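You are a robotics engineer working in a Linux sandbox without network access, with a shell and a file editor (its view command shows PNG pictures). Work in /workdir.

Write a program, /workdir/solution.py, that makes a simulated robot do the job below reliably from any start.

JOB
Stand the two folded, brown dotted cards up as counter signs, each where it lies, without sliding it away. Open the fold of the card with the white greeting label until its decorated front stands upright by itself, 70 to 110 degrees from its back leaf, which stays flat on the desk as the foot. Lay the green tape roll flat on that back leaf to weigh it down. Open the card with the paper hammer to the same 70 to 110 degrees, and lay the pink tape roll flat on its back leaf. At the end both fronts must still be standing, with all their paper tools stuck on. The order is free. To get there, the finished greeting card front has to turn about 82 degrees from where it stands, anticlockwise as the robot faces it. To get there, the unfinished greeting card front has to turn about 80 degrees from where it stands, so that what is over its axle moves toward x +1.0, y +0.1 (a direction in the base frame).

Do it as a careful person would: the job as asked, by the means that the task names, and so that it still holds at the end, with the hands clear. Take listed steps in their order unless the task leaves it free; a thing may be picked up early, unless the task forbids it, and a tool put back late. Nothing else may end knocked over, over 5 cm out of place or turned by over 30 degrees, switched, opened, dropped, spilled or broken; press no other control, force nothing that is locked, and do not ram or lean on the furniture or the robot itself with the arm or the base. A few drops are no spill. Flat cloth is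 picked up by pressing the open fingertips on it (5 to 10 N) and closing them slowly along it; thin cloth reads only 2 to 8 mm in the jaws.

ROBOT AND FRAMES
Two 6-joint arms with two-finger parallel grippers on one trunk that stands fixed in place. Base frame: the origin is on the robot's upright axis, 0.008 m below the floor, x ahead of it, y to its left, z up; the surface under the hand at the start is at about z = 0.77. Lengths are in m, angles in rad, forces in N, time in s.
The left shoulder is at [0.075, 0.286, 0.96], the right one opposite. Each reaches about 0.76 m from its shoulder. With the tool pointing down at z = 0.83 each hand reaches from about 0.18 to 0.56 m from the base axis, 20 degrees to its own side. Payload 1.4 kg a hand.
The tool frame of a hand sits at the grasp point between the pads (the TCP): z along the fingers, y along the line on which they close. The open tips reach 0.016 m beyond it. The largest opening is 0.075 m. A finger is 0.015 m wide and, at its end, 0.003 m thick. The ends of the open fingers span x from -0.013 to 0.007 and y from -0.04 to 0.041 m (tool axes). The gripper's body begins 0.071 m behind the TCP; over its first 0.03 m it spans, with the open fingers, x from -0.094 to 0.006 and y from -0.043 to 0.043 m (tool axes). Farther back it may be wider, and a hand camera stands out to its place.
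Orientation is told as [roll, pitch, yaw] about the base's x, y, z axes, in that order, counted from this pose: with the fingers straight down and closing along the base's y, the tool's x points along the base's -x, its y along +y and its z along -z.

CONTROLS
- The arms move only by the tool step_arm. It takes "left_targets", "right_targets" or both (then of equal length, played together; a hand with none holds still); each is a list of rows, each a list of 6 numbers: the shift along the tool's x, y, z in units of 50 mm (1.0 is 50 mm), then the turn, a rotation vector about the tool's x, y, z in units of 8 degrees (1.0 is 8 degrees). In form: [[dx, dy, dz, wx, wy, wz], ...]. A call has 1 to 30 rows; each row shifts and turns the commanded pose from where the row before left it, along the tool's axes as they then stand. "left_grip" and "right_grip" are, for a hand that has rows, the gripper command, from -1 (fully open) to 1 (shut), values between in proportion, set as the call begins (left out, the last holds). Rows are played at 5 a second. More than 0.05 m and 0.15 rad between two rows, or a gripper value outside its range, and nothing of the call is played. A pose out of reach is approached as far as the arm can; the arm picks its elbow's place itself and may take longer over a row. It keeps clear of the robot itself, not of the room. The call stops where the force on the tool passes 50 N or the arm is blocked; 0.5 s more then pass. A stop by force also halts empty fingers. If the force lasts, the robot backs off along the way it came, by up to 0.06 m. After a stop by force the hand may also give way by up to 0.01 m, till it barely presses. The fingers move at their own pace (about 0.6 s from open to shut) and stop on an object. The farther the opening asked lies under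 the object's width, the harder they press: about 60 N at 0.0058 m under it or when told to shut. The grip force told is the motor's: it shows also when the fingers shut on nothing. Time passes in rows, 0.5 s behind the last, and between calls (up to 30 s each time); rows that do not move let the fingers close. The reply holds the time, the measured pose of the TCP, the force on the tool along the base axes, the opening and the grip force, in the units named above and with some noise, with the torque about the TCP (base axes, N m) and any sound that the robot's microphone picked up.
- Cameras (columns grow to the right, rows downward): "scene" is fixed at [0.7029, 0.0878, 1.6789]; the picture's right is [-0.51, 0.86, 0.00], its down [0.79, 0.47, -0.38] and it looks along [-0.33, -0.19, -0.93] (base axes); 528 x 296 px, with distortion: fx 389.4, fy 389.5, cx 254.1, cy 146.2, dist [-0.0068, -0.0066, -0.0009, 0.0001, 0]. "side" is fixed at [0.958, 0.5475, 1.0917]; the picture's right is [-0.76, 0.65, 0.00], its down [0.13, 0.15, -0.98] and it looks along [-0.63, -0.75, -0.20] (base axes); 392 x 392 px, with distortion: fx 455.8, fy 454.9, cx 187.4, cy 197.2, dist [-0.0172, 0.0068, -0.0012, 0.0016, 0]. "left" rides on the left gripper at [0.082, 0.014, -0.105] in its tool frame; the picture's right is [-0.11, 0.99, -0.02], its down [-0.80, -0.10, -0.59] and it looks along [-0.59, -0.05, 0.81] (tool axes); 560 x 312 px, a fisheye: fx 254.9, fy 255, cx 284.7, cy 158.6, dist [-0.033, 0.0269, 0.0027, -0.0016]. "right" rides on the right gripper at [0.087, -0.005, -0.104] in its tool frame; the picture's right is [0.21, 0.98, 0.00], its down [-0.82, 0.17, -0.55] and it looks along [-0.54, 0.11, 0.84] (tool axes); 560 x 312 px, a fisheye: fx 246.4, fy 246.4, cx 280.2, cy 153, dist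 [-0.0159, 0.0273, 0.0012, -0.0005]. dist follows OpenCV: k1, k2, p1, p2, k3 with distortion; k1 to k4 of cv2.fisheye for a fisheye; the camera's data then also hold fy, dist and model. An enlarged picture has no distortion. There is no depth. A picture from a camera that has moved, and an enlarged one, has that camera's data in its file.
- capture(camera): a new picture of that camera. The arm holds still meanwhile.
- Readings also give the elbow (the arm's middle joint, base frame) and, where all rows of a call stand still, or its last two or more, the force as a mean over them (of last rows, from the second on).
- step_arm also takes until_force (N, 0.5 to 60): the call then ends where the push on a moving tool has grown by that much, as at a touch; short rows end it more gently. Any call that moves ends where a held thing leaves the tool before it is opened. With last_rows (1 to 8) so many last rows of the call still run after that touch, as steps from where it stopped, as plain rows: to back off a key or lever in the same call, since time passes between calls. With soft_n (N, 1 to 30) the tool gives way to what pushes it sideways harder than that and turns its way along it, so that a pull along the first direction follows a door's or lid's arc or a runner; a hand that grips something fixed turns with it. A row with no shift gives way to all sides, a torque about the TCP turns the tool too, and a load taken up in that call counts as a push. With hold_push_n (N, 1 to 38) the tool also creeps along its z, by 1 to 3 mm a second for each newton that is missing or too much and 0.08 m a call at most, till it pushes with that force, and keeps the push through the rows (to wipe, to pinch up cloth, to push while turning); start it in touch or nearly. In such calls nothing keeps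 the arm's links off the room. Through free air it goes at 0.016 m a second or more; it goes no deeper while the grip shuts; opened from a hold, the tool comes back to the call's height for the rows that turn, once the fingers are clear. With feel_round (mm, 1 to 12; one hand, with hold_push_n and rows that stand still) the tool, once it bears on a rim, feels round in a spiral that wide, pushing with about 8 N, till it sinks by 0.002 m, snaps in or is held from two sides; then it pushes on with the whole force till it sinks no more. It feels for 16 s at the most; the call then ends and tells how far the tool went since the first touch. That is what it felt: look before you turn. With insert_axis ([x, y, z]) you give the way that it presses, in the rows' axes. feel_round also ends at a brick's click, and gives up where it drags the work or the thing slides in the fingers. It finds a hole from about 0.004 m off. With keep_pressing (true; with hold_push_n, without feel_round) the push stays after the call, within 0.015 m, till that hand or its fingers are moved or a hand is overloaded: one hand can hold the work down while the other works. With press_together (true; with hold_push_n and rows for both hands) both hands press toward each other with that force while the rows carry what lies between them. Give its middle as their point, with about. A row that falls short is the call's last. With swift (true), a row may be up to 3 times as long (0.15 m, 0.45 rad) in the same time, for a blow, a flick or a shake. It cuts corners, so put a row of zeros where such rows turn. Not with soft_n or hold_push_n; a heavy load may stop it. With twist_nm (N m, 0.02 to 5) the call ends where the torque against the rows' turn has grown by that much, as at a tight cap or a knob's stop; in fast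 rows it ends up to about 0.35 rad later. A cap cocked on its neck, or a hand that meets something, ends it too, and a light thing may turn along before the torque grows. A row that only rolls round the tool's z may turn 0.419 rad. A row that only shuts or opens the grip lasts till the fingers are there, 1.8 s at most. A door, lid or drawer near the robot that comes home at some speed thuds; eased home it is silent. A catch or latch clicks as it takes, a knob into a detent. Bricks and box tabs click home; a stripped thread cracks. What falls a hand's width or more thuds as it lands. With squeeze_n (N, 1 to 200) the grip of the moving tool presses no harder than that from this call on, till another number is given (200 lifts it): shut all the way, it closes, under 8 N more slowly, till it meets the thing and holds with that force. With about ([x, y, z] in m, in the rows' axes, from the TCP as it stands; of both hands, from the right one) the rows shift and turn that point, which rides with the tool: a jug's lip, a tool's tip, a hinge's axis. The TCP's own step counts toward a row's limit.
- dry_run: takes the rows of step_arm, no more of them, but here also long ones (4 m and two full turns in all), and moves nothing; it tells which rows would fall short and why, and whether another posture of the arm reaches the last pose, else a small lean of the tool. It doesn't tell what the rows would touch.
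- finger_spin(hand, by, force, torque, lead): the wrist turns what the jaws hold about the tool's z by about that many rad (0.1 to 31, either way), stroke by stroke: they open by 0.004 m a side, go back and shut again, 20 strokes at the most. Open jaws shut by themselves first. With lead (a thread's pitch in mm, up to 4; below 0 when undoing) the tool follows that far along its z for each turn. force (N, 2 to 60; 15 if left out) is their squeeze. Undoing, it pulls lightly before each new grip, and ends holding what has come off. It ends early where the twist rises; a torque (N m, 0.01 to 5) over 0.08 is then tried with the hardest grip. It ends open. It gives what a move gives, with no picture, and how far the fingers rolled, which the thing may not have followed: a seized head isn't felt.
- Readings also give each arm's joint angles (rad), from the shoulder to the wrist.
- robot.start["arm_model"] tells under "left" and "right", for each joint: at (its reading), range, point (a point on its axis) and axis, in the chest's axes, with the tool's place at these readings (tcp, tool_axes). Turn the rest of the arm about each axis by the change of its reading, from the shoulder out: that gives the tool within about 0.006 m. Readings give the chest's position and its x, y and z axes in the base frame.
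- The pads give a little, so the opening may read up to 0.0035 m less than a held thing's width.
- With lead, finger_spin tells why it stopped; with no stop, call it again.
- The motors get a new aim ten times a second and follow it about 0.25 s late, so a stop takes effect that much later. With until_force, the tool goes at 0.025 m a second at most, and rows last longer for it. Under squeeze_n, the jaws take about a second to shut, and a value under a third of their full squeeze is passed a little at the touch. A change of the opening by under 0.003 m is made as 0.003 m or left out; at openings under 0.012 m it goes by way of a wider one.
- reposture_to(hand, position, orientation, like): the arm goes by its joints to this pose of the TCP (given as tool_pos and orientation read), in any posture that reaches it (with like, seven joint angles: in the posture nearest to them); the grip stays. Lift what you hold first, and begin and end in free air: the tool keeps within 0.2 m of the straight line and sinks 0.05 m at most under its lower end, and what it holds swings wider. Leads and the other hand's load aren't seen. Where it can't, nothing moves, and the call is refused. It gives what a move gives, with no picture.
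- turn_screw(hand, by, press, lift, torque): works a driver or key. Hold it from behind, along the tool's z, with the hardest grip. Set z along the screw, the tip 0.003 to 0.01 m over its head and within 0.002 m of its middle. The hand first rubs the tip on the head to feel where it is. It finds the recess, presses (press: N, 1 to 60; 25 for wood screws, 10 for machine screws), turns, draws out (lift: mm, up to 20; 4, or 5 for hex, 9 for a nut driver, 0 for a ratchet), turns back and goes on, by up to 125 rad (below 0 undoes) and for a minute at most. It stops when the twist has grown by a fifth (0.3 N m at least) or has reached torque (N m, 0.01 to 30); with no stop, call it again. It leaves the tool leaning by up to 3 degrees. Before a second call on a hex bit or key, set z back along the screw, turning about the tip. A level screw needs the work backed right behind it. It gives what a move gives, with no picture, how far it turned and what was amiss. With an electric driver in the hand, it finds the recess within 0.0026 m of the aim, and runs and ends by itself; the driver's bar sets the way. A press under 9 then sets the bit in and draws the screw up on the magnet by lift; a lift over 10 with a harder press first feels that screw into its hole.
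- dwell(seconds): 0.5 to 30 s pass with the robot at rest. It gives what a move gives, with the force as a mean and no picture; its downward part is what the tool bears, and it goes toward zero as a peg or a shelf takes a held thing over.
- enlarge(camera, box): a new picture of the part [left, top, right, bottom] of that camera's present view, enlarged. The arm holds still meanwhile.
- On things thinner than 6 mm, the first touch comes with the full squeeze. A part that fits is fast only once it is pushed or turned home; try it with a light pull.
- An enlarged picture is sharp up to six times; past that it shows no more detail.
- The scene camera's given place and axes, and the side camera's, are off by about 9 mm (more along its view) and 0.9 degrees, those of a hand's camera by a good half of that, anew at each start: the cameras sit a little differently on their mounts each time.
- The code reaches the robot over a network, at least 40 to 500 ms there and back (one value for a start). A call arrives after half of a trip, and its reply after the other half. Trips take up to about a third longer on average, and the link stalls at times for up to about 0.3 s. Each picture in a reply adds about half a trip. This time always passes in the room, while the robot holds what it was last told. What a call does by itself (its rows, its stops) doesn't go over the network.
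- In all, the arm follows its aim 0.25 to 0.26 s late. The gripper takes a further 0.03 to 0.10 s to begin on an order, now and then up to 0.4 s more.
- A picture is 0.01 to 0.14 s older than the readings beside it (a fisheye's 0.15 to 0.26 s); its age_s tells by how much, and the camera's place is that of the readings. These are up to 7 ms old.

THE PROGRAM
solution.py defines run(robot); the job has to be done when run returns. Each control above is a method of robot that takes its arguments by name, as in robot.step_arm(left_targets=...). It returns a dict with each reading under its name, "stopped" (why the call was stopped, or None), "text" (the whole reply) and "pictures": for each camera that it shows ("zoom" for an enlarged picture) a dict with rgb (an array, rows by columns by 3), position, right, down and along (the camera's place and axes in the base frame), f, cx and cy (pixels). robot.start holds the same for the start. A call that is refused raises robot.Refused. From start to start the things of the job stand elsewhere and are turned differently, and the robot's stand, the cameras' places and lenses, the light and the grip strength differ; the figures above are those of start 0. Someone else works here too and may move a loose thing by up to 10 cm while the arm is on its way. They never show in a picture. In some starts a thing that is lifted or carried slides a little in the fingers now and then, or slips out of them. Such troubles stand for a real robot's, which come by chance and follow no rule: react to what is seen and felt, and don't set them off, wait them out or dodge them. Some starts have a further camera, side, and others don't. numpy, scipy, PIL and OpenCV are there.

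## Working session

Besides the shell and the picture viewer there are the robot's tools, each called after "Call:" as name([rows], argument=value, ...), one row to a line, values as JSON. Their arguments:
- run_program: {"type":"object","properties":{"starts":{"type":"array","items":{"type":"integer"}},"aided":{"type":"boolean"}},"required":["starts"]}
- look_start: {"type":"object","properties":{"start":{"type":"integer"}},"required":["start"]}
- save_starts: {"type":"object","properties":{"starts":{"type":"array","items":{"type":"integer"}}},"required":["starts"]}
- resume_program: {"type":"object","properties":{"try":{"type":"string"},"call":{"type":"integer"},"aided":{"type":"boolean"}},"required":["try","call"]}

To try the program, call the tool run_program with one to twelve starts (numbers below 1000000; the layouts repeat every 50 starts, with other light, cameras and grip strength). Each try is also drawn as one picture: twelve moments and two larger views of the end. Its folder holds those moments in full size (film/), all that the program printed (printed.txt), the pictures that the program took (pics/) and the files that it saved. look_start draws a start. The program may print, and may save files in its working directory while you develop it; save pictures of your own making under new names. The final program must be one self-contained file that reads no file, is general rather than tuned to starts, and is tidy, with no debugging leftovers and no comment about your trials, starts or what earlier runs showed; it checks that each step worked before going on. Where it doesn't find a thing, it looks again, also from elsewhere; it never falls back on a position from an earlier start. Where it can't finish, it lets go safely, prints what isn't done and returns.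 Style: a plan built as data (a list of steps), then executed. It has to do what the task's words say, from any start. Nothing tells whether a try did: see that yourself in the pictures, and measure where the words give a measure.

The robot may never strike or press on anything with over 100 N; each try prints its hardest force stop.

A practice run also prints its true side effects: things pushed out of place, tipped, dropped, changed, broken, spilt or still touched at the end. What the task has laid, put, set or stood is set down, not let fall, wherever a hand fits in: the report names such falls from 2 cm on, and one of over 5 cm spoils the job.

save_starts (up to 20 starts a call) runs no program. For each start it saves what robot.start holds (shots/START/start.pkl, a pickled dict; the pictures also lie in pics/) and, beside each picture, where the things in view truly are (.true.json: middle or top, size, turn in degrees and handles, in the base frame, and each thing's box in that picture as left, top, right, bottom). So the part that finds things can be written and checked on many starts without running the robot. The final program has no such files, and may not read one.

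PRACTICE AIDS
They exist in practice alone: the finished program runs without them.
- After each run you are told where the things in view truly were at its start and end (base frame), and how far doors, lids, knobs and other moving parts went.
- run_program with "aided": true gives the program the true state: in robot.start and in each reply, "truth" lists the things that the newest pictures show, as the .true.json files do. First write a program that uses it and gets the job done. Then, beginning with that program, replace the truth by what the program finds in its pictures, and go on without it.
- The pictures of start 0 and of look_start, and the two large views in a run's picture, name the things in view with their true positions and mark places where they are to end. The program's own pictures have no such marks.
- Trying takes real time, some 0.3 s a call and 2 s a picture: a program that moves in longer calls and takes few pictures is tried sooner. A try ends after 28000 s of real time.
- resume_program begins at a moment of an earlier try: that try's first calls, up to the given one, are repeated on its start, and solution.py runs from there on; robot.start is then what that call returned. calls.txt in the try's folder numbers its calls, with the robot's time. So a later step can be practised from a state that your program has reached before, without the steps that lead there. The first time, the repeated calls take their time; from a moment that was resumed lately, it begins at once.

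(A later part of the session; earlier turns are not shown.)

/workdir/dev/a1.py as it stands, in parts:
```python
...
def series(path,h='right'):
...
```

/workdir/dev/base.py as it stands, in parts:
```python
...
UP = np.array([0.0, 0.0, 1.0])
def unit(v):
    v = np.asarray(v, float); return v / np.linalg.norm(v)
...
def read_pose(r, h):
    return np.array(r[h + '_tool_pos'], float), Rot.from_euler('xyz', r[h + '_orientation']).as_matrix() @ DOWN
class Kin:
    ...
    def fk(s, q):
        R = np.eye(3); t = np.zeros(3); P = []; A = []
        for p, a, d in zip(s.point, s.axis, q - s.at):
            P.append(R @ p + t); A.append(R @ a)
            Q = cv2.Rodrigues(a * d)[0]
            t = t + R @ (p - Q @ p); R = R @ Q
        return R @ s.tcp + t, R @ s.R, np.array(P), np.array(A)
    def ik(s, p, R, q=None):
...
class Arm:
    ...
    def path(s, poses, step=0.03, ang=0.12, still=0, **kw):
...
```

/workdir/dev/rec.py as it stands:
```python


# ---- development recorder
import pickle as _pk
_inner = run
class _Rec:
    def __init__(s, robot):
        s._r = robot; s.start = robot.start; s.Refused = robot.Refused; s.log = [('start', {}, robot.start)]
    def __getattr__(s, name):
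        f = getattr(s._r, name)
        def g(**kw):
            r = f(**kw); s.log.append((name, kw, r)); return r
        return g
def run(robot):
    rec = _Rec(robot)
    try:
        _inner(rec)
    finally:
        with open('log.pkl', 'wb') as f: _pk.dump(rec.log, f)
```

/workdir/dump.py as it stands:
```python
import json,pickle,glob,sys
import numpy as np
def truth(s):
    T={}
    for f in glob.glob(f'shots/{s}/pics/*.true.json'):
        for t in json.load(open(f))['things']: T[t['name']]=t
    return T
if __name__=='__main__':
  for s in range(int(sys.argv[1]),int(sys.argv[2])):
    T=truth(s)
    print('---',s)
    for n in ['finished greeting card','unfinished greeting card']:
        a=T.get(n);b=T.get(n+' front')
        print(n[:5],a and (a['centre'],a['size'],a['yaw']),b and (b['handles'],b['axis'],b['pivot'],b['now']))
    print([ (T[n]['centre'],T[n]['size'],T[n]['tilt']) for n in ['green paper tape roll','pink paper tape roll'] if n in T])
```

```bash
cd /workdir
cat > dev/vis.py <<'E'
class Picture:
    """A white-balanced picture with its lens."""
    def __init__(self, data):
        rgb = np.asarray(data['rgb'], np.float32)
        flat = rgb.reshape(-1, 3)
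        level = flat.min(1)
        self.rgb = rgb * (150 / np.median(flat[level >= np.percentile(level, 55)], axis=0)).astype(np.float32)
        self.position = np.array(data['position'], float)
        self.axes = Rot.from_matrix(np.array([data['right'], data['down'], data['along']], float).T).as_matrix()
        self.focal = np.array([data['f'], data.get('fy', data['f'])])
        self.centre = np.array([data['cx'], data['cy']])
        self.dist = list(data.get('dist', [])) + [0.0] * 5
        self.fisheye = data.get('model') == 'fisheye'

    def project(self, points, pose=None):
        position, axes = pose or (self.position, self.axes)
        local = (points - position) @ axes
        k = self.dist
        if self.fisheye:
            radius = np.hypot(local[..., 0], local[..., 1]) + 1e-12
            angle = np.minimum(np.arctan2(radius, local[..., 2]), 1.6)
            a2 = angle ** 2
            xy = local[..., :2] * (angle * (1 + a2 * (k[0] + a2 * (k[1] + a2 * (k[2] + a2 * k[3])))) / radius)[..., None]
        else:
            xy = local[..., :2] / np.maximum(local[..., 2:], 1e-3)
            r2 = np.minimum((xy ** 2).sum(-1, keepdims=True), 1.5)
            skew = np.array([k[3], k[2]])
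            xy = xy * (1 + r2 * (k[0] + r2 * k[1]) + 2 * (xy @ skew)[..., None]) + r2 * skew
        return xy * self.focal + self.centre

    def shows(self, pixels, margin=0):
        size = np.array(self.rgb.shape[1::-1])
        inside = ((pixels >= margin) & (pixels <= size - 1 - margin)).all(-1)
        if self.fisheye:
            inside &= np.linalg.norm((pixels - self.centre) / self.focal, axis=-1) < 1.03
        return inside

    def sample(self, pixels):
        return cv2.remap(self.rgb, pixels.astype(np.float32), None, cv2.INTER_LINEAR, borderMode=cv2.BORDER_REPLICATE)

def ramp(v, a, b):
    return np.clip((v - a) / (b - a), 0, 1)

def tint(rgb, name):
    r, g, b = np.moveaxis(rgb, -1, 0)
    more, less = {'brown': (r, b), 'yellow': (g, b), 'pink': (r, g), 'green': (g, (r + b) / 2)}[name]
    return (more - less) / (more + less + 20)

def paints(rgb):
    hue, sat, val = np.moveaxis(cv2.cvtColor(rgb, cv2.COLOR_RGB2HSV), -1, 0)
    sat = sat * val / (val + 10)
    def band(mid, half): return ramp(np.abs((hue - mid + 180) % 360 - 180), half + 5, half - 5)
    return {'yellow': band(47, 14) * ramp(sat, .3, .55), 'brown': band(8, 25) * ramp(sat, .15, .35),
            'pink': band(350, 22) * ramp(sat, .12, .27), 'green': band(95, 35) * ramp(sat, .12, .27), 'any': ramp(sat, .18, .35)}

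CELL = 0.002
def top_view(pic, pose, middle, half, z):
    g = np.arange(-half, half, CELL)
    pts = np.stack(np.broadcast_arrays(middle[0] + g[:, None], middle[1] + g[None, :], z), -1)
    px = pic.project(pts, pose)
    seen = pic.shows(px)
    return pts, {k: (v * seen).astype(np.float32) for k, v in paints(pic.sample(px)).items()}, pic.sample(px) * seen[..., None]

def mean_over(field, mask):
    return cv2.filter2D(field, -1, (mask / mask.sum()).astype(np.float32), borderType=cv2.BORDER_CONSTANT)

def peaks(score, n, apart):
    score = score.copy(); out = []
    for _ in range(n):
        i = np.unravel_index(score.argmax(), score.shape); out.append((float(score[i]), i))
        cv2.circle(score, (int(i[1]), int(i[0])), int(apart / CELL), -9, -1)
    return out

def find_cards(pts, paint, yaws):
    g = np.arange(-55, 56) * CELL; x, y = g[:, None], g[None, :]
    sc = []
    for yaw in yaws:
        n = x * np.cos(yaw) + y * np.sin(yaw); a = np.abs(-x * np.sin(yaw) + y * np.cos(yaw))
        out = np.maximum(np.abs(n) - .0525, a - .075)
        strip = (out < 0) & (n < -.0325)
        sc.append(.5 * mean_over(paint['yellow'], strip) + mean_over(paint['brown'], (out < 0) & ~strip) - .7 * mean_over(paint['any'], (out > .001) & (out < .014)))
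    sc = np.array(sc); best = sc.argmax(0)
    return [(s, pts[i], yaws[best[i]]) for s, i in peaks(sc.max(0), 3, .1)]

def find_rolls(pts, paint, name):
    g = np.arange(-22, 23) * CELL; r = np.hypot(g[:, None], g[None, :])
    ring = mean_over(paint[name], (r > .015) & (r < .022))
    sc = ring - .6 * mean_over(paint[name], r < .008) - mean_over(paint['any'], (r > .03) & (r < .042))
    return [(s, pts[i]) for s, i in peaks(sc, 2, .04)]
E
cat > dev/t1.py <<'E'
import sys,time; sys.path[:0]=['dev','.']
from base import *
exec(open('dev/vis.py').read())
from dump import truth
for s in range(20):
    st=pickle.load(open(f'shots/{s}/start.pkl','rb')); T=truth(s); o='%2d'%s
    for cam in ['scene','right']:
        pic=Picture(st['pictures'][cam]); pts,paint,img=top_view(pic,None,(0.55,0),0.42,0.77)
        o+=' || '
        for sc,p,yaw in find_cards(pts,paint,np.radians(np.arange(0,360,6))):
            d=min(np.linalg.norm(p[:2]-T[n+' greeting card']['centre'][:2]) for n in ['finished','unfinished'])
            o+='%5.2f/%3d '%(sc,d*1000)
        for c in ['green','pink']:
            o+='|'
            for sc,p in find_rolls(pts,paint,c): o+='%5.2f/%3d '%(sc,1000*np.linalg.norm(p[:2]-T[c+' paper tape roll']['centre'][:2]))
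    print(o)
E
time python3 dev/t1.py
```

```text
 0 ||  1.14/  8  0.98/ 10  0.31/108 | 0.84/ 20  0.12/ 22 | 0.99/ 16  0.27/255  ||  1.00/ 11  0.57/ 13  0.27/266 | 0.77/ 10  0.15/ 41 | 0.92/  3  0.17/261 
 1 ||  1.10/ 12  0.95/ 11  0.33/443 | 0.55/ 10  0.02/ 32 | 0.96/  9  0.06/ 48  ||  1.03/ 26  0.31/454  0.30/447 | 0.69/ 21  0.15/735 | 0.94/  8  0.28/385 
 2 ||  1.07/  6  0.97/  1  0.56/263 | 0.75/  4  0.05/ 44 | 0.90/  5  0.20/201  ||  1.03/ 37  0.56/ 42  0.31/186 | 0.71/ 33  0.14/ 30 | 0.85/ 19  0.11/ 36 
 3 ||  0.97/  7  0.89/  7  0.54/270 | 0.58/  9  0.04/ 48 | 0.92/  9  0.23/352  ||  0.91/ 10  0.58/ 27  0.40/331 | 0.54/ 11  0.03/586 | 0.94/ 12  0.27/555 
 4 ||  1.00/  7  0.84/  5  0.28/103 | 0.57/  1  0.04/ 39 | 0.91/  2  0.38/297  ||  0.92/ 29  0.54/ 36  0.54/407 | 0.77/ 21  0.13/ 45 | 0.97/  2  0.29/283 
 5 ||  1.12/ 17  1.02/ 16  0.31/112 | 0.85/ 16  0.10/ 26 | 0.95/ 21  0.22/201  ||  0.96/ 14  0.64/ 21  0.46/342 | 0.80/ 18  0.15/504 | 0.80/ 16  0.22/228 
 6 ||  1.05/ 23  0.96/ 21  0.57/281 | 0.77/ 20  0.04/ 57 | 0.92/ 21  0.22/264  ||  0.96/ 19  0.79/ 24  0.34/323 | 0.63/ 29  0.16/ 12 | 0.96/ 16  0.21/327 
 7 ||  1.12/  9  0.98/  8  0.36/257 | 0.70/ 14  0.09/ 26 | 0.85/ 14  0.14/597  ||  0.98/ 11  0.47/ 31  0.36/332 | 0.82/ 12  0.14/ 39 | 0.92/ 10  0.27/394 
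 8 ||  1.04/  7  0.99/ 10  0.51/278 | 0.47/ 10  0.04/196 | 0.87/ 11  0.23/383  ||  0.93/ 17  0.40/ 27  0.21/122 | 0.86/  3  0.12/ 37 | 0.89/  7  0.02/613 
 9 ||  1.17/ 20  1.04/ 15  0.35/238 | 0.82/ 10  0.04/ 35 | 0.91/ 14  0.19/396  ||  1.03/ 34  0.26/100  0.26/ 92 | 0.78/ 12  0.14/ 36 | 0.78/  5  0.19/409 
10 ||  1.09/ 15  0.96/ 15  0.39/274 | 0.69/ 12  0.04/ 32 | 0.91/  9  0.26/405  ||  0.95/ 14  0.30/ 14  0.22/ 89 | 0.68/ 31  0.17/ 10 | 0.85/ 16  0.26/374 
11 ||  1.13/  6  0.99/  7  0.49/366 | 0.77/  9  0.10/ 30 | 0.95/  3  0.23/359  ||  1.14/ 52  0.91/ 59  0.45/325 | 0.55/ 55  0.14/ 30 | 0.22/369  0.07/404 
12 ||  1.09/ 15  0.95/ 16  0.49/339 | 0.60/ 16  0.06/ 46 | 0.53/ 13  0.02/ 50  ||  1.00/ 27  0.46/ 17  0.26/101 | 0.79/ 19  0.15/ 36 | 0.79/ 15  0.13/662 
13 ||  0.93/ 19  0.78/ 21  0.52/277 | 0.38/ 18  0.03/ 56 | 0.65/ 11  0.23/247  ||  1.01/ 26  0.69/ 21  0.33/200 | 0.76/  6  0.10/ 34 | 0.95/ 14  0.06/488 
14 ||  1.13/ 15  0.93/ 11  0.42/251 | 0.86/ 12  0.07/ 43 | 0.97/ 14  0.26/302  ||  0.94/  8  0.22/ 95  0.21/ 16 | 0.81/  9  0.15/ 44 | 0.26/  1  0.26/294 
15 ||  1.09/  4  1.02/  5  0.56/267 | 0.78/  6  0.06/ 40 | 0.89/  5  0.20/359  ||  0.99/  5  0.71/  7  0.31/321 | 0.75/ 11  0.13/ 31 | 0.97/  6  0.27/354 
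16 ||  1.10/  8  0.97/ 11  0.37/271 | 0.82/  9  0.05/ 34 | 0.98/  8  0.29/345  ||  0.78/ 51  0.40/210  0.28/ 79 | 0.80/ 44  0.22/428 | 0.43/ 30  0.30/347 
17 ||  1.11/ 13  0.98/ 18  0.30/198 | 0.80/ 14  0.09/ 53 | 0.95/ 12  0.27/246  ||  0.87/ 21  0.47/ 29  0.26/254 | 0.79/  7  0.11/ 44 | 0.90/ 11  0.27/222 
18 ||  1.20/ 10  1.00/  9  0.31/ 92 | 0.84/ 14  0.09/ 50 | 0.87/ 12  0.13/270  ||  0.91/ 22  0.33/305  0.24/362 | 0.81/ 15  0.02/ 51 | 0.83/ 17  0.13/264 
19 ||  1.13/ 13  0.95/ 18  0.30/ 97 | 0.76/ 17  0.03/ 23 | 0.96/ 15  0.12/701  ||  1.00/ 27  0.27/ 21  0.22/105 | 0.73/ 12  0.08/ 44 | 0.91/ 12  0.27/366 
real	0m37.896s
user	0m36.841s
sys	0m1.225s
```

```bash
cd /workdir; cat >> dev/vis.py <<'E'

def gripper_parts(width):
    """Convex pieces of the hand in the tool frame."""
    def box(xs, ys, zs): return np.array([[x, y, z] for x in xs for y in ys for z in zs])
    parts = [box((-.094, .006), (-.065, .065), (-.09, -.054))]
    cuts = [(.016, -.006, .003), (-.022, -.04, .009), (-.04, -.058, .017), (-.054, -.094, .027)]
    for side in (-1, 1):
        slabs = [box((x, .006), (side * width / 2, side * (width / 2 + t)), (z,)) for z, x, t in cuts]
        parts += [np.vstack(p) for p in zip(slabs, slabs[1:])]
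    return parts

def hand_mask(pic, mount, width):
    mask = np.zeros(pic.rgb.shape[:2], np.uint8)
    for part in gripper_parts(width):
        cv2.fillConvexPoly(mask, cv2.convexHull(np.round(pic.project(part, mount)).astype(np.int32)), 1)
    return cv2.dilate(mask, np.ones((9, 9), np.uint8))

def card_points(c, desk, loc):
    """loc: (along, out, leaf) with along in -.5...5, out in 0..1."""
    n = np.array([np.cos(c[2]), np.sin(c[2]), 0]); u = np.array([-n[1], n[0], 0])
    th = loc[..., 2:] * c[3]
    return np.array([c[0], c[1], desk]) + loc[..., :1] * c[4] * u + loc[..., 1:2] * c[5] * (UP * np.sin(th) - n * np.cos(th))

def card_outline():
    t = np.linspace(.06, .94, 18); rows = []
    for leaf in (0, 1):
        rows += [[a - .5, 1, leaf, 0, -1] for a in t] + [[s * .5, r, leaf, -s, 0] for s in (-1, 1) for r in t[2 - 2 * leaf:]]
    rows += [[a - .5, 0, 1, 0, 1] for a in t]
    rows = np.array(rows); loc = rows[:, :3]; z = np.zeros(len(rows))
    return np.stack([loc, loc + .02 * np.c_[-rows[:, 4], rows[:, 3], z], loc + .02 * np.c_[rows[:, 3:], z]])
OUTLINE = card_outline()

def behind_front(c, desk, eye, pts):
    o, a, b = card_points(c, desk, np.array([[0, 0, 1], [1, 0, 1], [0, 1, 1.]]))
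    M = np.linalg.inv(np.c_[a - o, b - o, np.cross(a - o, b - o)])
    e, p = M @ (eye - o), (pts - o) @ M.T
    t = e[2] / (e[2] - p[:, 2] + 1e-12); h = e + (p - e) * t[:, None]
    return (t > 0) & (t < 1) & (np.abs(h[:, 0]) < .515) & (h[:, 1] > -.02) & (h[:, 1] < 1.03), e[2] > 0

def card_visible(c, desk, eye):
    loc = OUTLINE[0]; hidden, outside = behind_front(c, desk, eye, card_points(c, desk, loc))
    front = loc[:, 2] > 0
    ok = np.where(front, outside | (loc[:, 1] > 0), ~hidden)
    return ok, np.where(front & outside & (loc[:, 1] > .86), 'yellow', 'brown')

def match_edges(pic, px, names, reach):
    """px: (3, n, 2) point, along, inward. Returns found pixels, normals and strength."""
    tan = px[1] - px[0]; tan /= np.linalg.norm(tan, axis=1, keepdims=True) + 1e-9
    nor = np.c_[tan[:, 1], -tan[:, 0]]
    inw = ((px[2] - px[0]) * nor).sum(1); nor *= -np.sign(inw)[:, None]
    t = np.arange(-reach - 2.5, reach + 2.6, .5)
    line = px[0][:, None] + nor[:, None] * t[None, :, None]
    prof = sum(pic.sample(line + tan[:, None] * k) for k in (-2, -1, 0, 1, 2)) / 5
    f = np.zeros(prof.shape[:2])
    for name in set(names): f[names == name] = tint(prof[names == name], name)
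    n = len(t); i = np.arange(4, n - 4)
    grad = np.linalg.norm(prof[:, i + 1] - prof[:, i - 1], axis=-1) / (prof.mean((1, 2))[:, None] + 20)
    gate = ramp(np.maximum(f[:, i - 2], f[:, i - 4]) - f[:, i + 4], .02, .15)
    score = np.sqrt(grad) * gate * np.exp(-.5 * (t[i] / reach) ** 2)
    score[:, 1:-1] *= (grad[:, 1:-1] >= grad[:, :-2]) & (grad[:, 1:-1] >= grad[:, 2:]); score[:, [0, -1]] = 0
    k = np.clip(score.argmax(1), 1, len(i) - 2); j = np.arange(len(k))
    a, b, c = grad[j, k - 1], grad[j, k], grad[j, k + 1]
    at = t[i][k] + .25 * np.clip((c - a) / (2 * b - a - c + 1e-9), -1, 1)
    return px[0] + nor * at[:, None], nor, (score[j, k] > .08) & (np.abs(inw) > .15)
E
cat > dev/t2.py <<'E'
import sys,time; sys.path[:0]=['dev','.']
from base import *
exec(open('dev/vis.py').read())
from dump import truth
def tcards(T):
    o=[]
    for n in ['finished','unfinished']:
        f=T[n+' greeting card front']; b=T[n+' greeting card']; nn=np.cross(f['axis'],UP)
        o.append(np.array([*f['pivot'][:2],np.arctan2(nn[1],nn[0]),np.radians(f['now']),b['size'][0],b['size'][1]]))
    return o,f['pivot'][2]
def pnp(pic,mask,cards,desk,x,reaches=(14,9,6,4,3,2,2)):
    def pose(x): return pic.position+x[:3],cv2.Rodrigues(x[3:])[0]@pic.axes
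    P=np.concatenate([card_points(c,desk,OUTLINE) for c in cards],1)
    for reach in reaches:
        v=[card_visible(c,desk,pose(x)[0]) for c in cards]; ok=np.concatenate([a for a,b in v]); names=np.concatenate([b for a,b in v])
        px=pic.project(P,pose(x)); ok&=pic.shows(px[0],3); ij=px[0][ok].astype(int); ok[ok]=mask[ij[:,1],ij[:,0]]==0
        m,nor,good=match_edges(pic,px[:,ok],names[ok],reach); Q=P[0][ok][good]
        f=lambda x:np.r_[((pic.project(Q,pose(x))-m[good])*nor[good]).sum(1),x[:3]/.03,x[3:]/.1]
        x=least_squares(f,x,loss='cauchy',f_scale=reach/4).x
    r=f(x)[:-6]
    return x,pose(x),(np.abs(r)<1).sum(),ok.sum(),np.median(np.abs(r)),px[0][ok],m[good]
if __name__=='__main__':
  for s in [0,1,3,7]:
    log=pickle.load(open(f'runs/005_start{s}/log.pkl','rb')); cards,desk=tcards(truth(s)); out=[]; ims=[]; last=None; prev=None
    for name,kw,r in log:
        if 'right_tool_pos' in r: last=r
        if name!='capture': continue
        pic=Picture(r['pictures']['right']); p,R=read_pose(last,'right'); mount=(R.T@(pic.position-p),R.T@pic.axes); mask=hand_mask(pic,mount,.075)
        mids=[card_points(c,desk,np.array([0,.5,1])) for c in cards]; k=np.argmin([np.linalg.norm(pic.project(m)-[280,100]) for m in mids])
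        pts,paint,_=top_view(pic,None,mids[k],.17,desk+.008); sc,at,yaw=find_cards(pts,paint,cards[k][2]+np.radians([-6,0,6]))[0]
        x0=np.r_[0,0,0,np.cross(unit(at-pic.position),unit(mids[k]-pic.position))]
        x,pose,n,tot,med,px,m=pnp(pic,mask,cards,desk,x0)
        out.append(dict(q=np.array(last['right_joint angles'])[[0,1,3,4,5,6]],p=p,R=R,mount=mount,pose=pose,n=n,tot=tot,med=med))
        im=cv2.resize(r['pictures']['right']['rgb'][:,:,::-1],None,fx=2,fy=2)
        for a in m: cv2.circle(im,tuple(np.round(a*2+.5).astype(int)),1,(0,255,0),-1)
        ims.append(im[:400,160:960])
    print(s,' '.join('%d/%d'%(o['n'],o['tot']) for o in out),np.mean([o['med'] for o in out]))
    pickle.dump(out,open(f'dev/pnp{s}.pkl','wb'))
    if s==1: cv2.imwrite('m.png',np.vstack([np.hstack(ims[0:2]),np.hstack(ims[2:4])]))
E
time python3 dev/t2.py
```

```text
0 97/104 74/75 134/156 131/136 179/184 177/184 177/184 190/197 165/171 198/205 181/186 104/104 103/103 102/102 186/186 187/194 117/124 170/176 111/111 113/113 110/110 128/135 162/162 105/118 140/144 191/195 189/194 191/196 196/203 113/117 168/171 109/109 97/97 97/98 95/95 138/141 127/153 125/125 134/139 183/197 164/187 169/191 135/153 0.12654009856893242
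1 122/132 189/193 182/187 103/104 152/156 152/157 151/155 145/159 121/121 166/169 185/193 117/126 112/124 114/124 182/182 122/129 105/108 102/107 188/194 188/195 184/195 112/112 165/172 140/146 89/91 183/188 176/180 187/193 152/152 122/122 162/162 188/197 102/102 94/98 95/99 151/151 141/145 131/133 146/151 138/145 140/149 81/148 72/72 0.165159681710847
3 90/98 96/97 128/129 174/179 193/201 198/205 187/194 181/185 93/95 175/182 167/174 97/105 98/104 97/105 172/184 97/98 114/121 142/144 86/101 86/98 89/101 133/140 191/196 194/202 101/101 182/193 180/187 190/200 99/104 99/106 117/120 129/130 110/110 106/106 114/114 147/151 193/207 124/140 139/142 112/118 121/125 115/121 110/120 0.1351976466987262
7 126/147 203/210 192/201 131/142 133/154 142/155 134/146 123/129 130/135 187/188 192/198 94/95 92/92 93/93 149/153 149/151 145/160 194/202 119/119 119/120 118/120 171/197 158/168 122/122 94/101 92/94 91/93 95/97 105/105 96/98 183/190 143/143 190/213 190/213 181/204 117/117 132/132 154/162 169/175 92/108 97/115 102/116 95/106 0.12889526134085486
real	0m10.961s
user	0m11.008s
sys	0m0.215s
```

View /workdir/m.png

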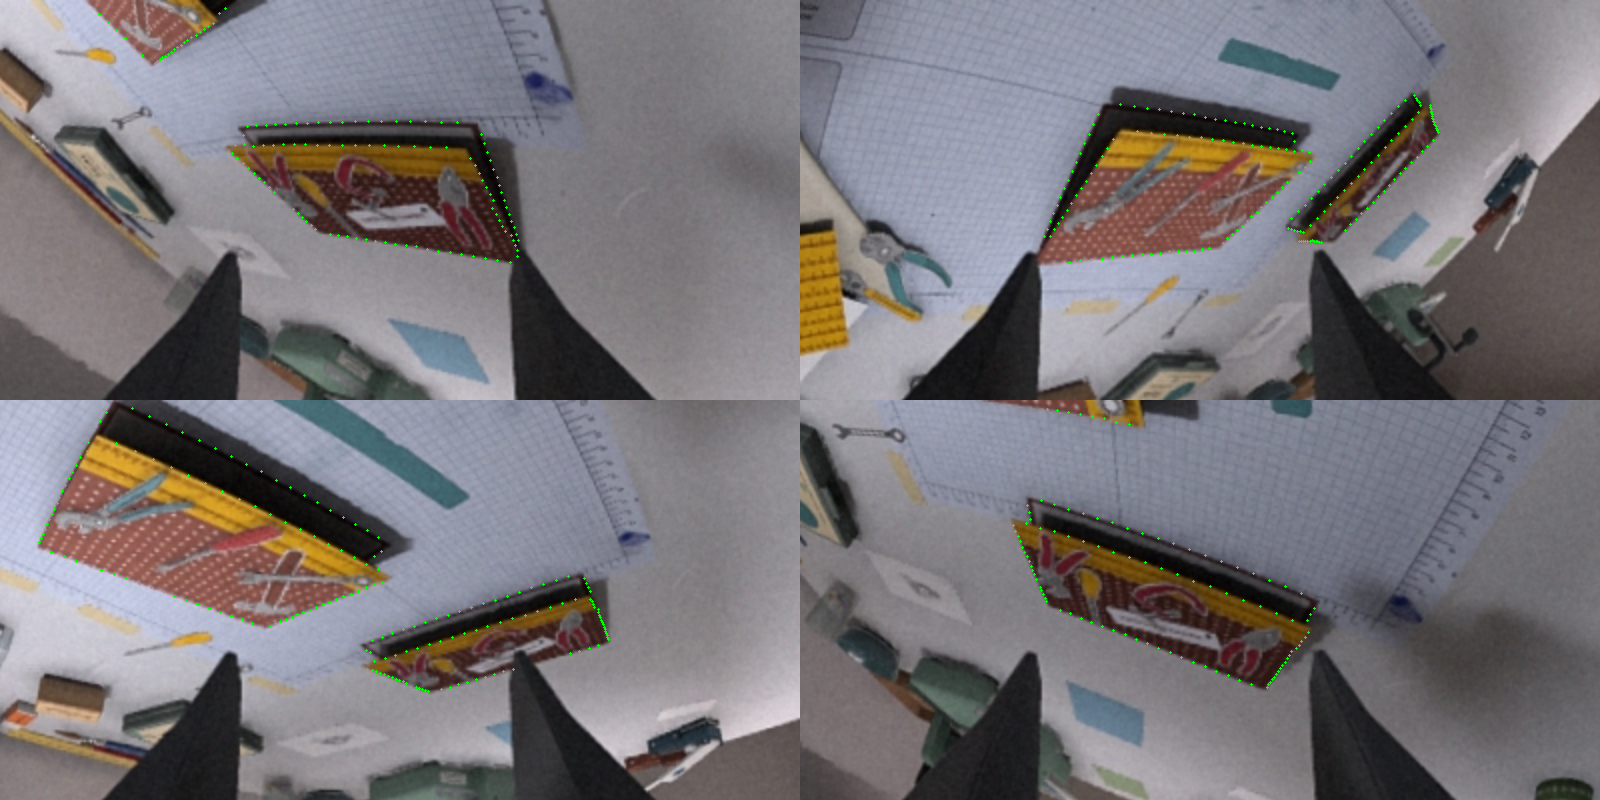

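```bash
cd /workdir; cat > dev/t3.py <<'E'
import sys,time; sys.path[:0]=['dev','.']
from base import *
from a1 import series
np.set_printoptions(precision=2)
for s in [0,1,3,7]:
    D=pickle.load(open(f'dev/pnp{s}.pkl','rb')); K=Kin(pickle.load(open(f'shots/{s}/start.pkl','rb')),'right')
    ser=series(f'runs/005_start{s}'); 
    for d in D:
        x=min(ser,key=lambda x:np.linalg.norm(x[4]-d['p'])); d['lag']=np.sign(x[0][-1]-x[2]); d['q']=K.ik(d['p'],d['R'],d['q'])[0]
        t,R,P,A=K.fk(d['q']); ms=[(P[1]+P[2])/2,(P[2]+P[3])/2,P[4],P[5],t+R@[-.044,0,-.09]]; m=[1.4,.9,.45,.35,.6]
        d['tau']=np.array([sum(m[k]*np.cross(ms[k]-P[j],[0,0,-9.8])@A[j] for k in range(max(j-1,0),5)) for j in range(6)])
    D=[d for d in D if d['n']>.8*d['tot']]
    raw=[]
    for d in D:
        Rt=d['pose'][1]@d['mount'][1].T; pt=d['pose'][0]-Rt@d['mount'][0]; raw.append(np.r_[(pt-d['p'])*1000,np.degrees(Rot.from_matrix(Rt@d['R'].T).as_rotvec())])
    print('==',s,'raw mean',np.mean(raw,0),'sd',np.std(raw,0))
    groups={'mt':(3,.003,1000),'mr':(3,.006,57.3),'off':(6,.04,57.3),'bt':(3,.01,1000),'tr':(3,.04,57.3),'br':(2,.01,57.3),'flex':(6,.01,57.3),'back':(6,.005,57.3),'gain':(6,.02,100)}
    for use in ['mt mr off','mt mr off bt','mt mr tr bt','mt mr off bt tr','mt mr off bt flex','mt mr off bt tr flex','mt mr off bt tr flex back','mt mr off bt tr flex gain','mt mr off bt tr flex gain back br']:
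        use=use.split()
        def un(x):
            g={};i=0
            for k,(n,sd,_) in groups.items():
                if k in use: g[k]=x[i:i+n]*sd;i+=n
                else: g[k]=np.zeros(n)
            return g
        def f(x):
            g=un(x);o=[]
            for d in D:
                t,R,_,_=K.fk(d['q']+g['off']+g['flex']*d['tau']+g['back']*d['lag']+g['gain']*(d['q']-[.5,.5,1.5,.7,1.57,0])); B=cv2.Rodrigues(np.r_[g['br'],0])[0]
                t=B@(t-K.point[0])+K.point[0]+g['bt']; R=B@R@cv2.Rodrigues(g['tr'])[0]
                cp=t+R@(d['mount'][0]+g['mt']); cR=R@cv2.Rodrigues(g['mr'])[0]@d['mount'][1]
                v=np.array([0,-.05,.24]); o.append(np.r_[(cp+cR@v-d['pose'][0]-d['pose'][1]@v)*1000,np.degrees(cv2.Rodrigues(cR@d['pose'][1].T)[0].ravel())*4])
            return np.r_[np.ravel(o),x]
        n=sum(groups[k][0] for k in use); x=least_squares(f,np.zeros(n),max_nfev=6).x; r=f(x)[:-n].reshape(-1,6)
        print('%-36s'%' '.join(use),np.sqrt((r**2).mean(0))/[1,1,1,4,4,4])
    print(' '.join('%s%s'%(k,v*groups[k][2]) for k,v in un(x).items()))
E
time python3 dev/t3.py
```

```text
== 0 raw mean [-2.37 -3.69  2.97  0.33 -0.24  1.97] sd [3.76 2.23 1.15 0.48 0.63 0.25]
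mt mr off                            [0.67 1.02 0.78 0.16 0.12 0.19]
mt mr off bt                         [0.6  1.06 0.65 0.16 0.12 0.19]
mt mr tr bt                          [1.12 0.99 1.62 0.69 0.51 0.33]
mt mr off bt tr                      [0.6  1.06 0.65 0.16 0.12 0.19]
mt mr off bt flex                    [0.48 1.03 0.57 0.14 0.13 0.18]
mt mr off bt tr flex                 [0.48 1.03 0.56 0.14 0.13 0.18]
mt mr off bt tr flex back            [0.39 0.88 0.55 0.13 0.11 0.15]
mt mr off bt tr flex gain            [0.5  0.96 0.49 0.15 0.11 0.15]
mt mr off bt tr flex gain back br    [0.4  0.85 0.34 0.11 0.1  0.11]
mt[ 3.93 -2.02 -3.32] mr[0.05 0.02 0.02] off[-0.44  0.58 -0.06 -0.99 -1.52 -1.53] bt[-1.35 -1.15  5.64] tr[ 0.24 -0.46 -0.62] br[-0.05 -0.55] flex[0.   0.03 0.11 0.09 0.1  0.  ] back[-0.06 -0.04 -0.02 -0.02 -0.04 -0.05] gain[-0.5   0.21  0.44  0.22 -0.98 -0.02]
== 1 raw mean [-3.81 -6.76 -8.76  1.35  3.56 -2.95] sd [4.09 6.8  5.02 0.75 0.65 0.49]
mt mr off                            [2.06 2.5  1.31 0.29 0.3  0.2 ]
mt mr off bt                         [1.79 1.77 1.27 0.23 0.21 0.18]
mt mr tr bt                          [2.64 3.95 3.36 1.38 1.97 0.77]
mt mr off bt tr                      [1.79 1.76 1.27 0.23 0.21 0.18]
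mt mr off bt flex                    [1.68 1.46 1.12 0.21 0.18 0.2 ]
mt mr off bt tr flex                 [1.68 1.46 1.12 0.21 0.18 0.2 ]
mt mr off bt tr flex back            [1.55 0.92 0.95 0.23 0.16 0.17]
mt mr off bt tr flex gain            [1.44 1.3  0.87 0.22 0.18 0.21]
mt mr off bt tr flex gain back br    [1.37 0.88 0.68 0.13 0.14 0.14]
mt[ 2.2   5.38 -0.55] mr[-0.13  0.04 -0.08] off[-0.31  3.44  0.72  2.28 -0.91  3.03] bt[11.39 -5.46 -3.85] tr[ 0.05 -0.14  0.6 ] br[ 0.59 -1.28] flex[ 0.   -0.23 -0.21  1.31  0.16 -0.  ] back[-0.13 -0.05 -0.02 -0.01  0.03 -0.04] gain[-0.3   3.48  0.28  1.12 -0.88  0.05]
== 3 raw mean [-7.28 -3.73  3.75  0.63 -0.39  1.36] sd [3.18 5.26 3.28 0.5  0.51 0.38]
mt mr off                            [0.83 1.54 1.81 0.32 0.22 0.18]
mt mr off bt                         [0.85 1.55 1.77 0.32 0.22 0.18]
mt mr tr bt                          [1.07 1.61 2.45 0.54 0.27 0.24]
mt mr off bt tr                      [0.85 1.55 1.76 0.32 0.21 0.18]
mt mr off bt flex                    [0.87 1.35 1.6  0.32 0.22 0.18]
mt mr off bt tr flex                 [0.87 1.36 1.6  0.33 0.22 0.18]
mt mr off bt tr flex back            [0.65 0.96 1.44 0.32 0.21 0.22]
mt mr off bt tr flex gain            [0.87 1.27 1.54 0.33 0.2  0.2 ]
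mt mr off bt tr flex gain back br    [0.55 0.89 0.66 0.29 0.13 0.21]
mt[ 4.42  3.4  -9.37] mr[-0.1  -0.09 -0.1 ] off[-0.25  0.76 -1.11 -0.51 -1.49  0.29] bt[-1.25 -2.16 -1.11] tr[-0.12 -0.71 -1.18] br[-0.1  -1.31] flex[0.   0.06 0.19 0.1  0.19 0.  ] back[-0.1  -0.05 -0.02 -0.03 -0.03 -0.03] gain[-0.41 -0.    0.31  0.12 -0.41 -0.12]
== 7 raw mean [ 5.41  0.41 -7.31  0.94  0.47 -1.07] sd [2.26 3.72 1.83 0.33 0.43 0.26]
mt mr off                            [0.87 1.27 0.79 0.17 0.15 0.26]
mt mr off bt                         [0.87 1.24 0.82 0.17 0.15 0.26]
mt mr tr bt                          [0.83 1.31 1.02 0.2  0.17 0.26]
mt mr off bt tr                      [0.87 1.25 0.82 0.17 0.15 0.26]
mt mr off bt flex                    [0.76 1.07 0.79 0.17 0.14 0.27]
mt mr off bt tr flex                 [0.76 1.08 0.79 0.17 0.14 0.26]
mt mr off bt tr flex back            [0.51 0.63 0.7  0.15 0.12 0.19]
mt mr off bt tr flex gain            [0.66 0.96 0.74 0.14 0.12 0.24]
mt mr off bt tr flex gain back br    [0.47 0.61 0.58 0.14 0.11 0.2 ]
mt[-2.83 -3.34  7.17] mr[0.08 0.06 0.09] off[-0.06 -0.03  0.67 -0.97 -0.27 -0.06] bt[-1.18 -1.54  1.2 ] tr[-0.42 -0.23  1.45] br[-0.16  0.02] flex[ 0.    0.05 -0.11  0.31  0.09  0.  ] back[-0.13 -0.05 -0.02 -0.02 -0.02 -0.04] gain[-0.39 -1.17 -0.91 -0.53 -0.44 -0.03]
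real	0m24.390s
user	0m26.532s
sys	0m0.099s
```

```bash
cd /workdir; cat >> dev/vis.py <<'E'

def tip_corners(width):
    return np.array([[.0055, s * (width / 2 + .0012), .0155] for s in (-1, 1)])

def find_tips(pic, light, mount, width):
    """Pixels of the two fingertips; light is a grey picture in which the fingers stand dark on a bright ground."""
    out = []
    for tip in tip_corners(width):
        px = pic.project(np.array([tip, tip + [0, 0, -.02], tip + [0, .02, 0]]), mount)
        side = px[2] - px[0]; up = np.array([side[1], -side[0]]); up *= np.sign(up @ (px[0] - px[1]))
        g = np.linspace(-1.2, 1.2, 321)
        grid = (px[0] - g[:, None, None] * up + g[None, :, None] * side).astype(np.float32)
        patch = cv2.remap(light, grid, None, cv2.INTER_CUBIC, borderMode=cv2.BORDER_REPLICATE)
        dark, bright = np.percentile(patch, [3, 65])
        n, lab, stats, _ = cv2.connectedComponentsWithStats((patch < .55 * dark + .45 * bright).astype(np.uint8))
        rows, cols = np.nonzero(lab == 1 + stats[1:, 4].argmax())
        end = rows < rows.min() + 8
        out.append(grid[rows.min(), int(round(cols[end].mean()))])
    return np.array(out)
E
cat > dev/t4.py <<'E'
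import sys,time; sys.path[:0]=['dev','.']
from base import *
exec(open('dev/vis.py').read())
np.set_printoptions(precision=2)
ims=[]
for s in [0,1,3,7]:
    log=pickle.load(open(f'runs/005_start{s}/log.pkl','rb')); st=log[0][2]; pic=Picture(st['pictures']['right']); p,R=read_pose(st,'right'); mount=(R.T@(pic.position-p),R.T@pic.axes)
    pics=[Picture(r['pictures']['right']) for n,k,r in log if n=='capture']; z=Picture(log[-1][2]['pictures']['zoom'])
    for P,light in [(pic,np.max([x.rgb.mean(-1) for x in pics[:4]],0)),(pic,np.max([x.rgb.mean(-1) for x in pics[14:18]],0)),(z,z.rgb.mean(-1))]:
        t=find_tips(P,light,mount,.075); f=lambda x:(P.project(tip_corners(.075),(mount[0]+x,mount[1]))-t).ravel(); x=least_squares(f,np.zeros(3)).x; print(s,x*1000,f(x))
    im=log[-1][2]['pictures']['zoom']['rgb'][:,:,::-1].copy()
    for part in gripper_parts(.075): cv2.polylines(im,[cv2.convexHull(np.round(z.project(part,(mount[0]+x,mount[1]))).astype(np.int32))],True,(0,255,0))
    for a in t: cv2.circle(im,tuple(np.round(a).astype(int)),2,(0,0,255),-1)
    ims.append(im)
cv2.imwrite('m.png',np.hstack(ims[1:3]))
E
time python3 dev/t4.py
```

```text
0 [ 2.1  -2.22 -1.6 ] [-0.11  0.64  0.11 -0.66]
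0 [ 2.04 -2.22 -1.64] [-0.09  0.53  0.09 -0.55]
0 [-8.57 16.57  7.73] [-1.64  9.29  1.75 -9.93]
1 [0.9  4.77 1.52] [ 0.01  0.22  0.   -0.22]
1 [1.03 4.84 1.31] [ 0.01  0.22  0.   -0.22]
1 [0.93 4.56 1.71] [ 0.01  1.04 -0.01 -1.05]
3 [ 3.06  5.   -6.27] [-0.    0.05  0.01 -0.05]
3 [ 3.1   4.91 -6.61] [-0.    0.06  0.01 -0.06]
3 [ 3.22  4.61 -6.63] [ 0.03 -0.31 -0.03  0.31]
7 [-4.31 -5.02 11.58] [-0.    0.04  0.   -0.04]
7 [-4.31 -5.02 11.58] [-0.    0.04  0.   -0.04]
7 [ 30.38  10.47 -52.11] [  1.32 -18.09  -1.32  18.06]
real	0m2.832s
user	0m2.830s
sys	0m0.211s
```

View /workdir/m.png

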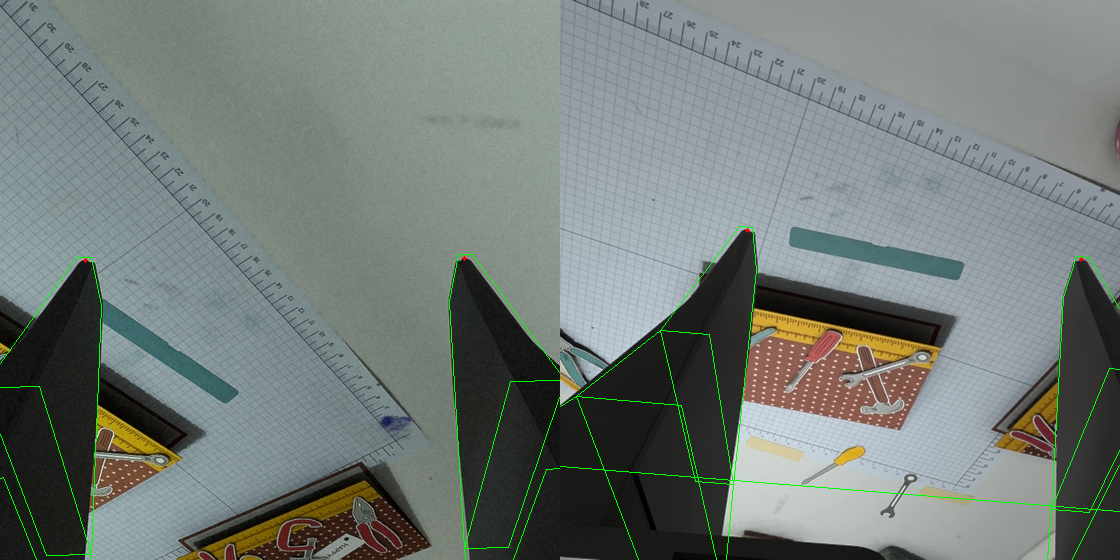

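```bash
cd /workdir
cat > dev/t5.py <<'E'
import sys,time; sys.path[:0]=['dev','.']
from base import *
exec(open('dev/vis.py').read())
from dump import truth
np.set_printoptions(precision=2)
A={}
for s in range(20):
    T=truth(s); f=T['unfinished greeting card front']; u=unit(f['axis']); n=np.cross(u,UP); c=np.array(T['unfinished greeting card']['centre'])
    for k,t in T.items():
        if 'foot_top_z' in t and t['foot_top_z'][1]-c[2]>0.022:
            d=t['centre']-c; A.setdefault(k,[]).append([d@n,d@u,t['foot_top_z'][1]-c[2],*t['size'][:2]])
for k,v in A.items():
    if np.hypot(*np.mean(v,0)[:2])<.42 or np.mean(v,0)[2]>.1: print(k,len(v),np.mean(v,0),np.std(v,0)[:2])
ims=[]
for s in (3,5,7,6):
    st=pickle.load(open(f'shots/{s}/start.pkl','rb')); pic=Picture(st['pictures']['scene']); im=st['pictures']['scene']['rgb'][:,:,::-1].copy(); im=(255*(im/255)**.6).astype(np.uint8)
    for z in (.855,.795): cv2.polylines(im,[pic.project(np.array([[-.05,-.45,z],[.16,-.45,z],[.16,0,z],[.16,.45,z],[-.05,.45,z]])).round().astype(np.int32)],False,(0,255,0) if z>.8 else (0,0,255))
    ims.append(im)
cv2.imwrite('m.png',np.vstack([np.hstack(ims[:2]),np.hstack(ims[2:])]))
E
python3 dev/t5.py
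```

```text
happy birthday stamp block 3 [-0.16 -0.34  0.02  0.09  0.06] [0.   0.02]
```

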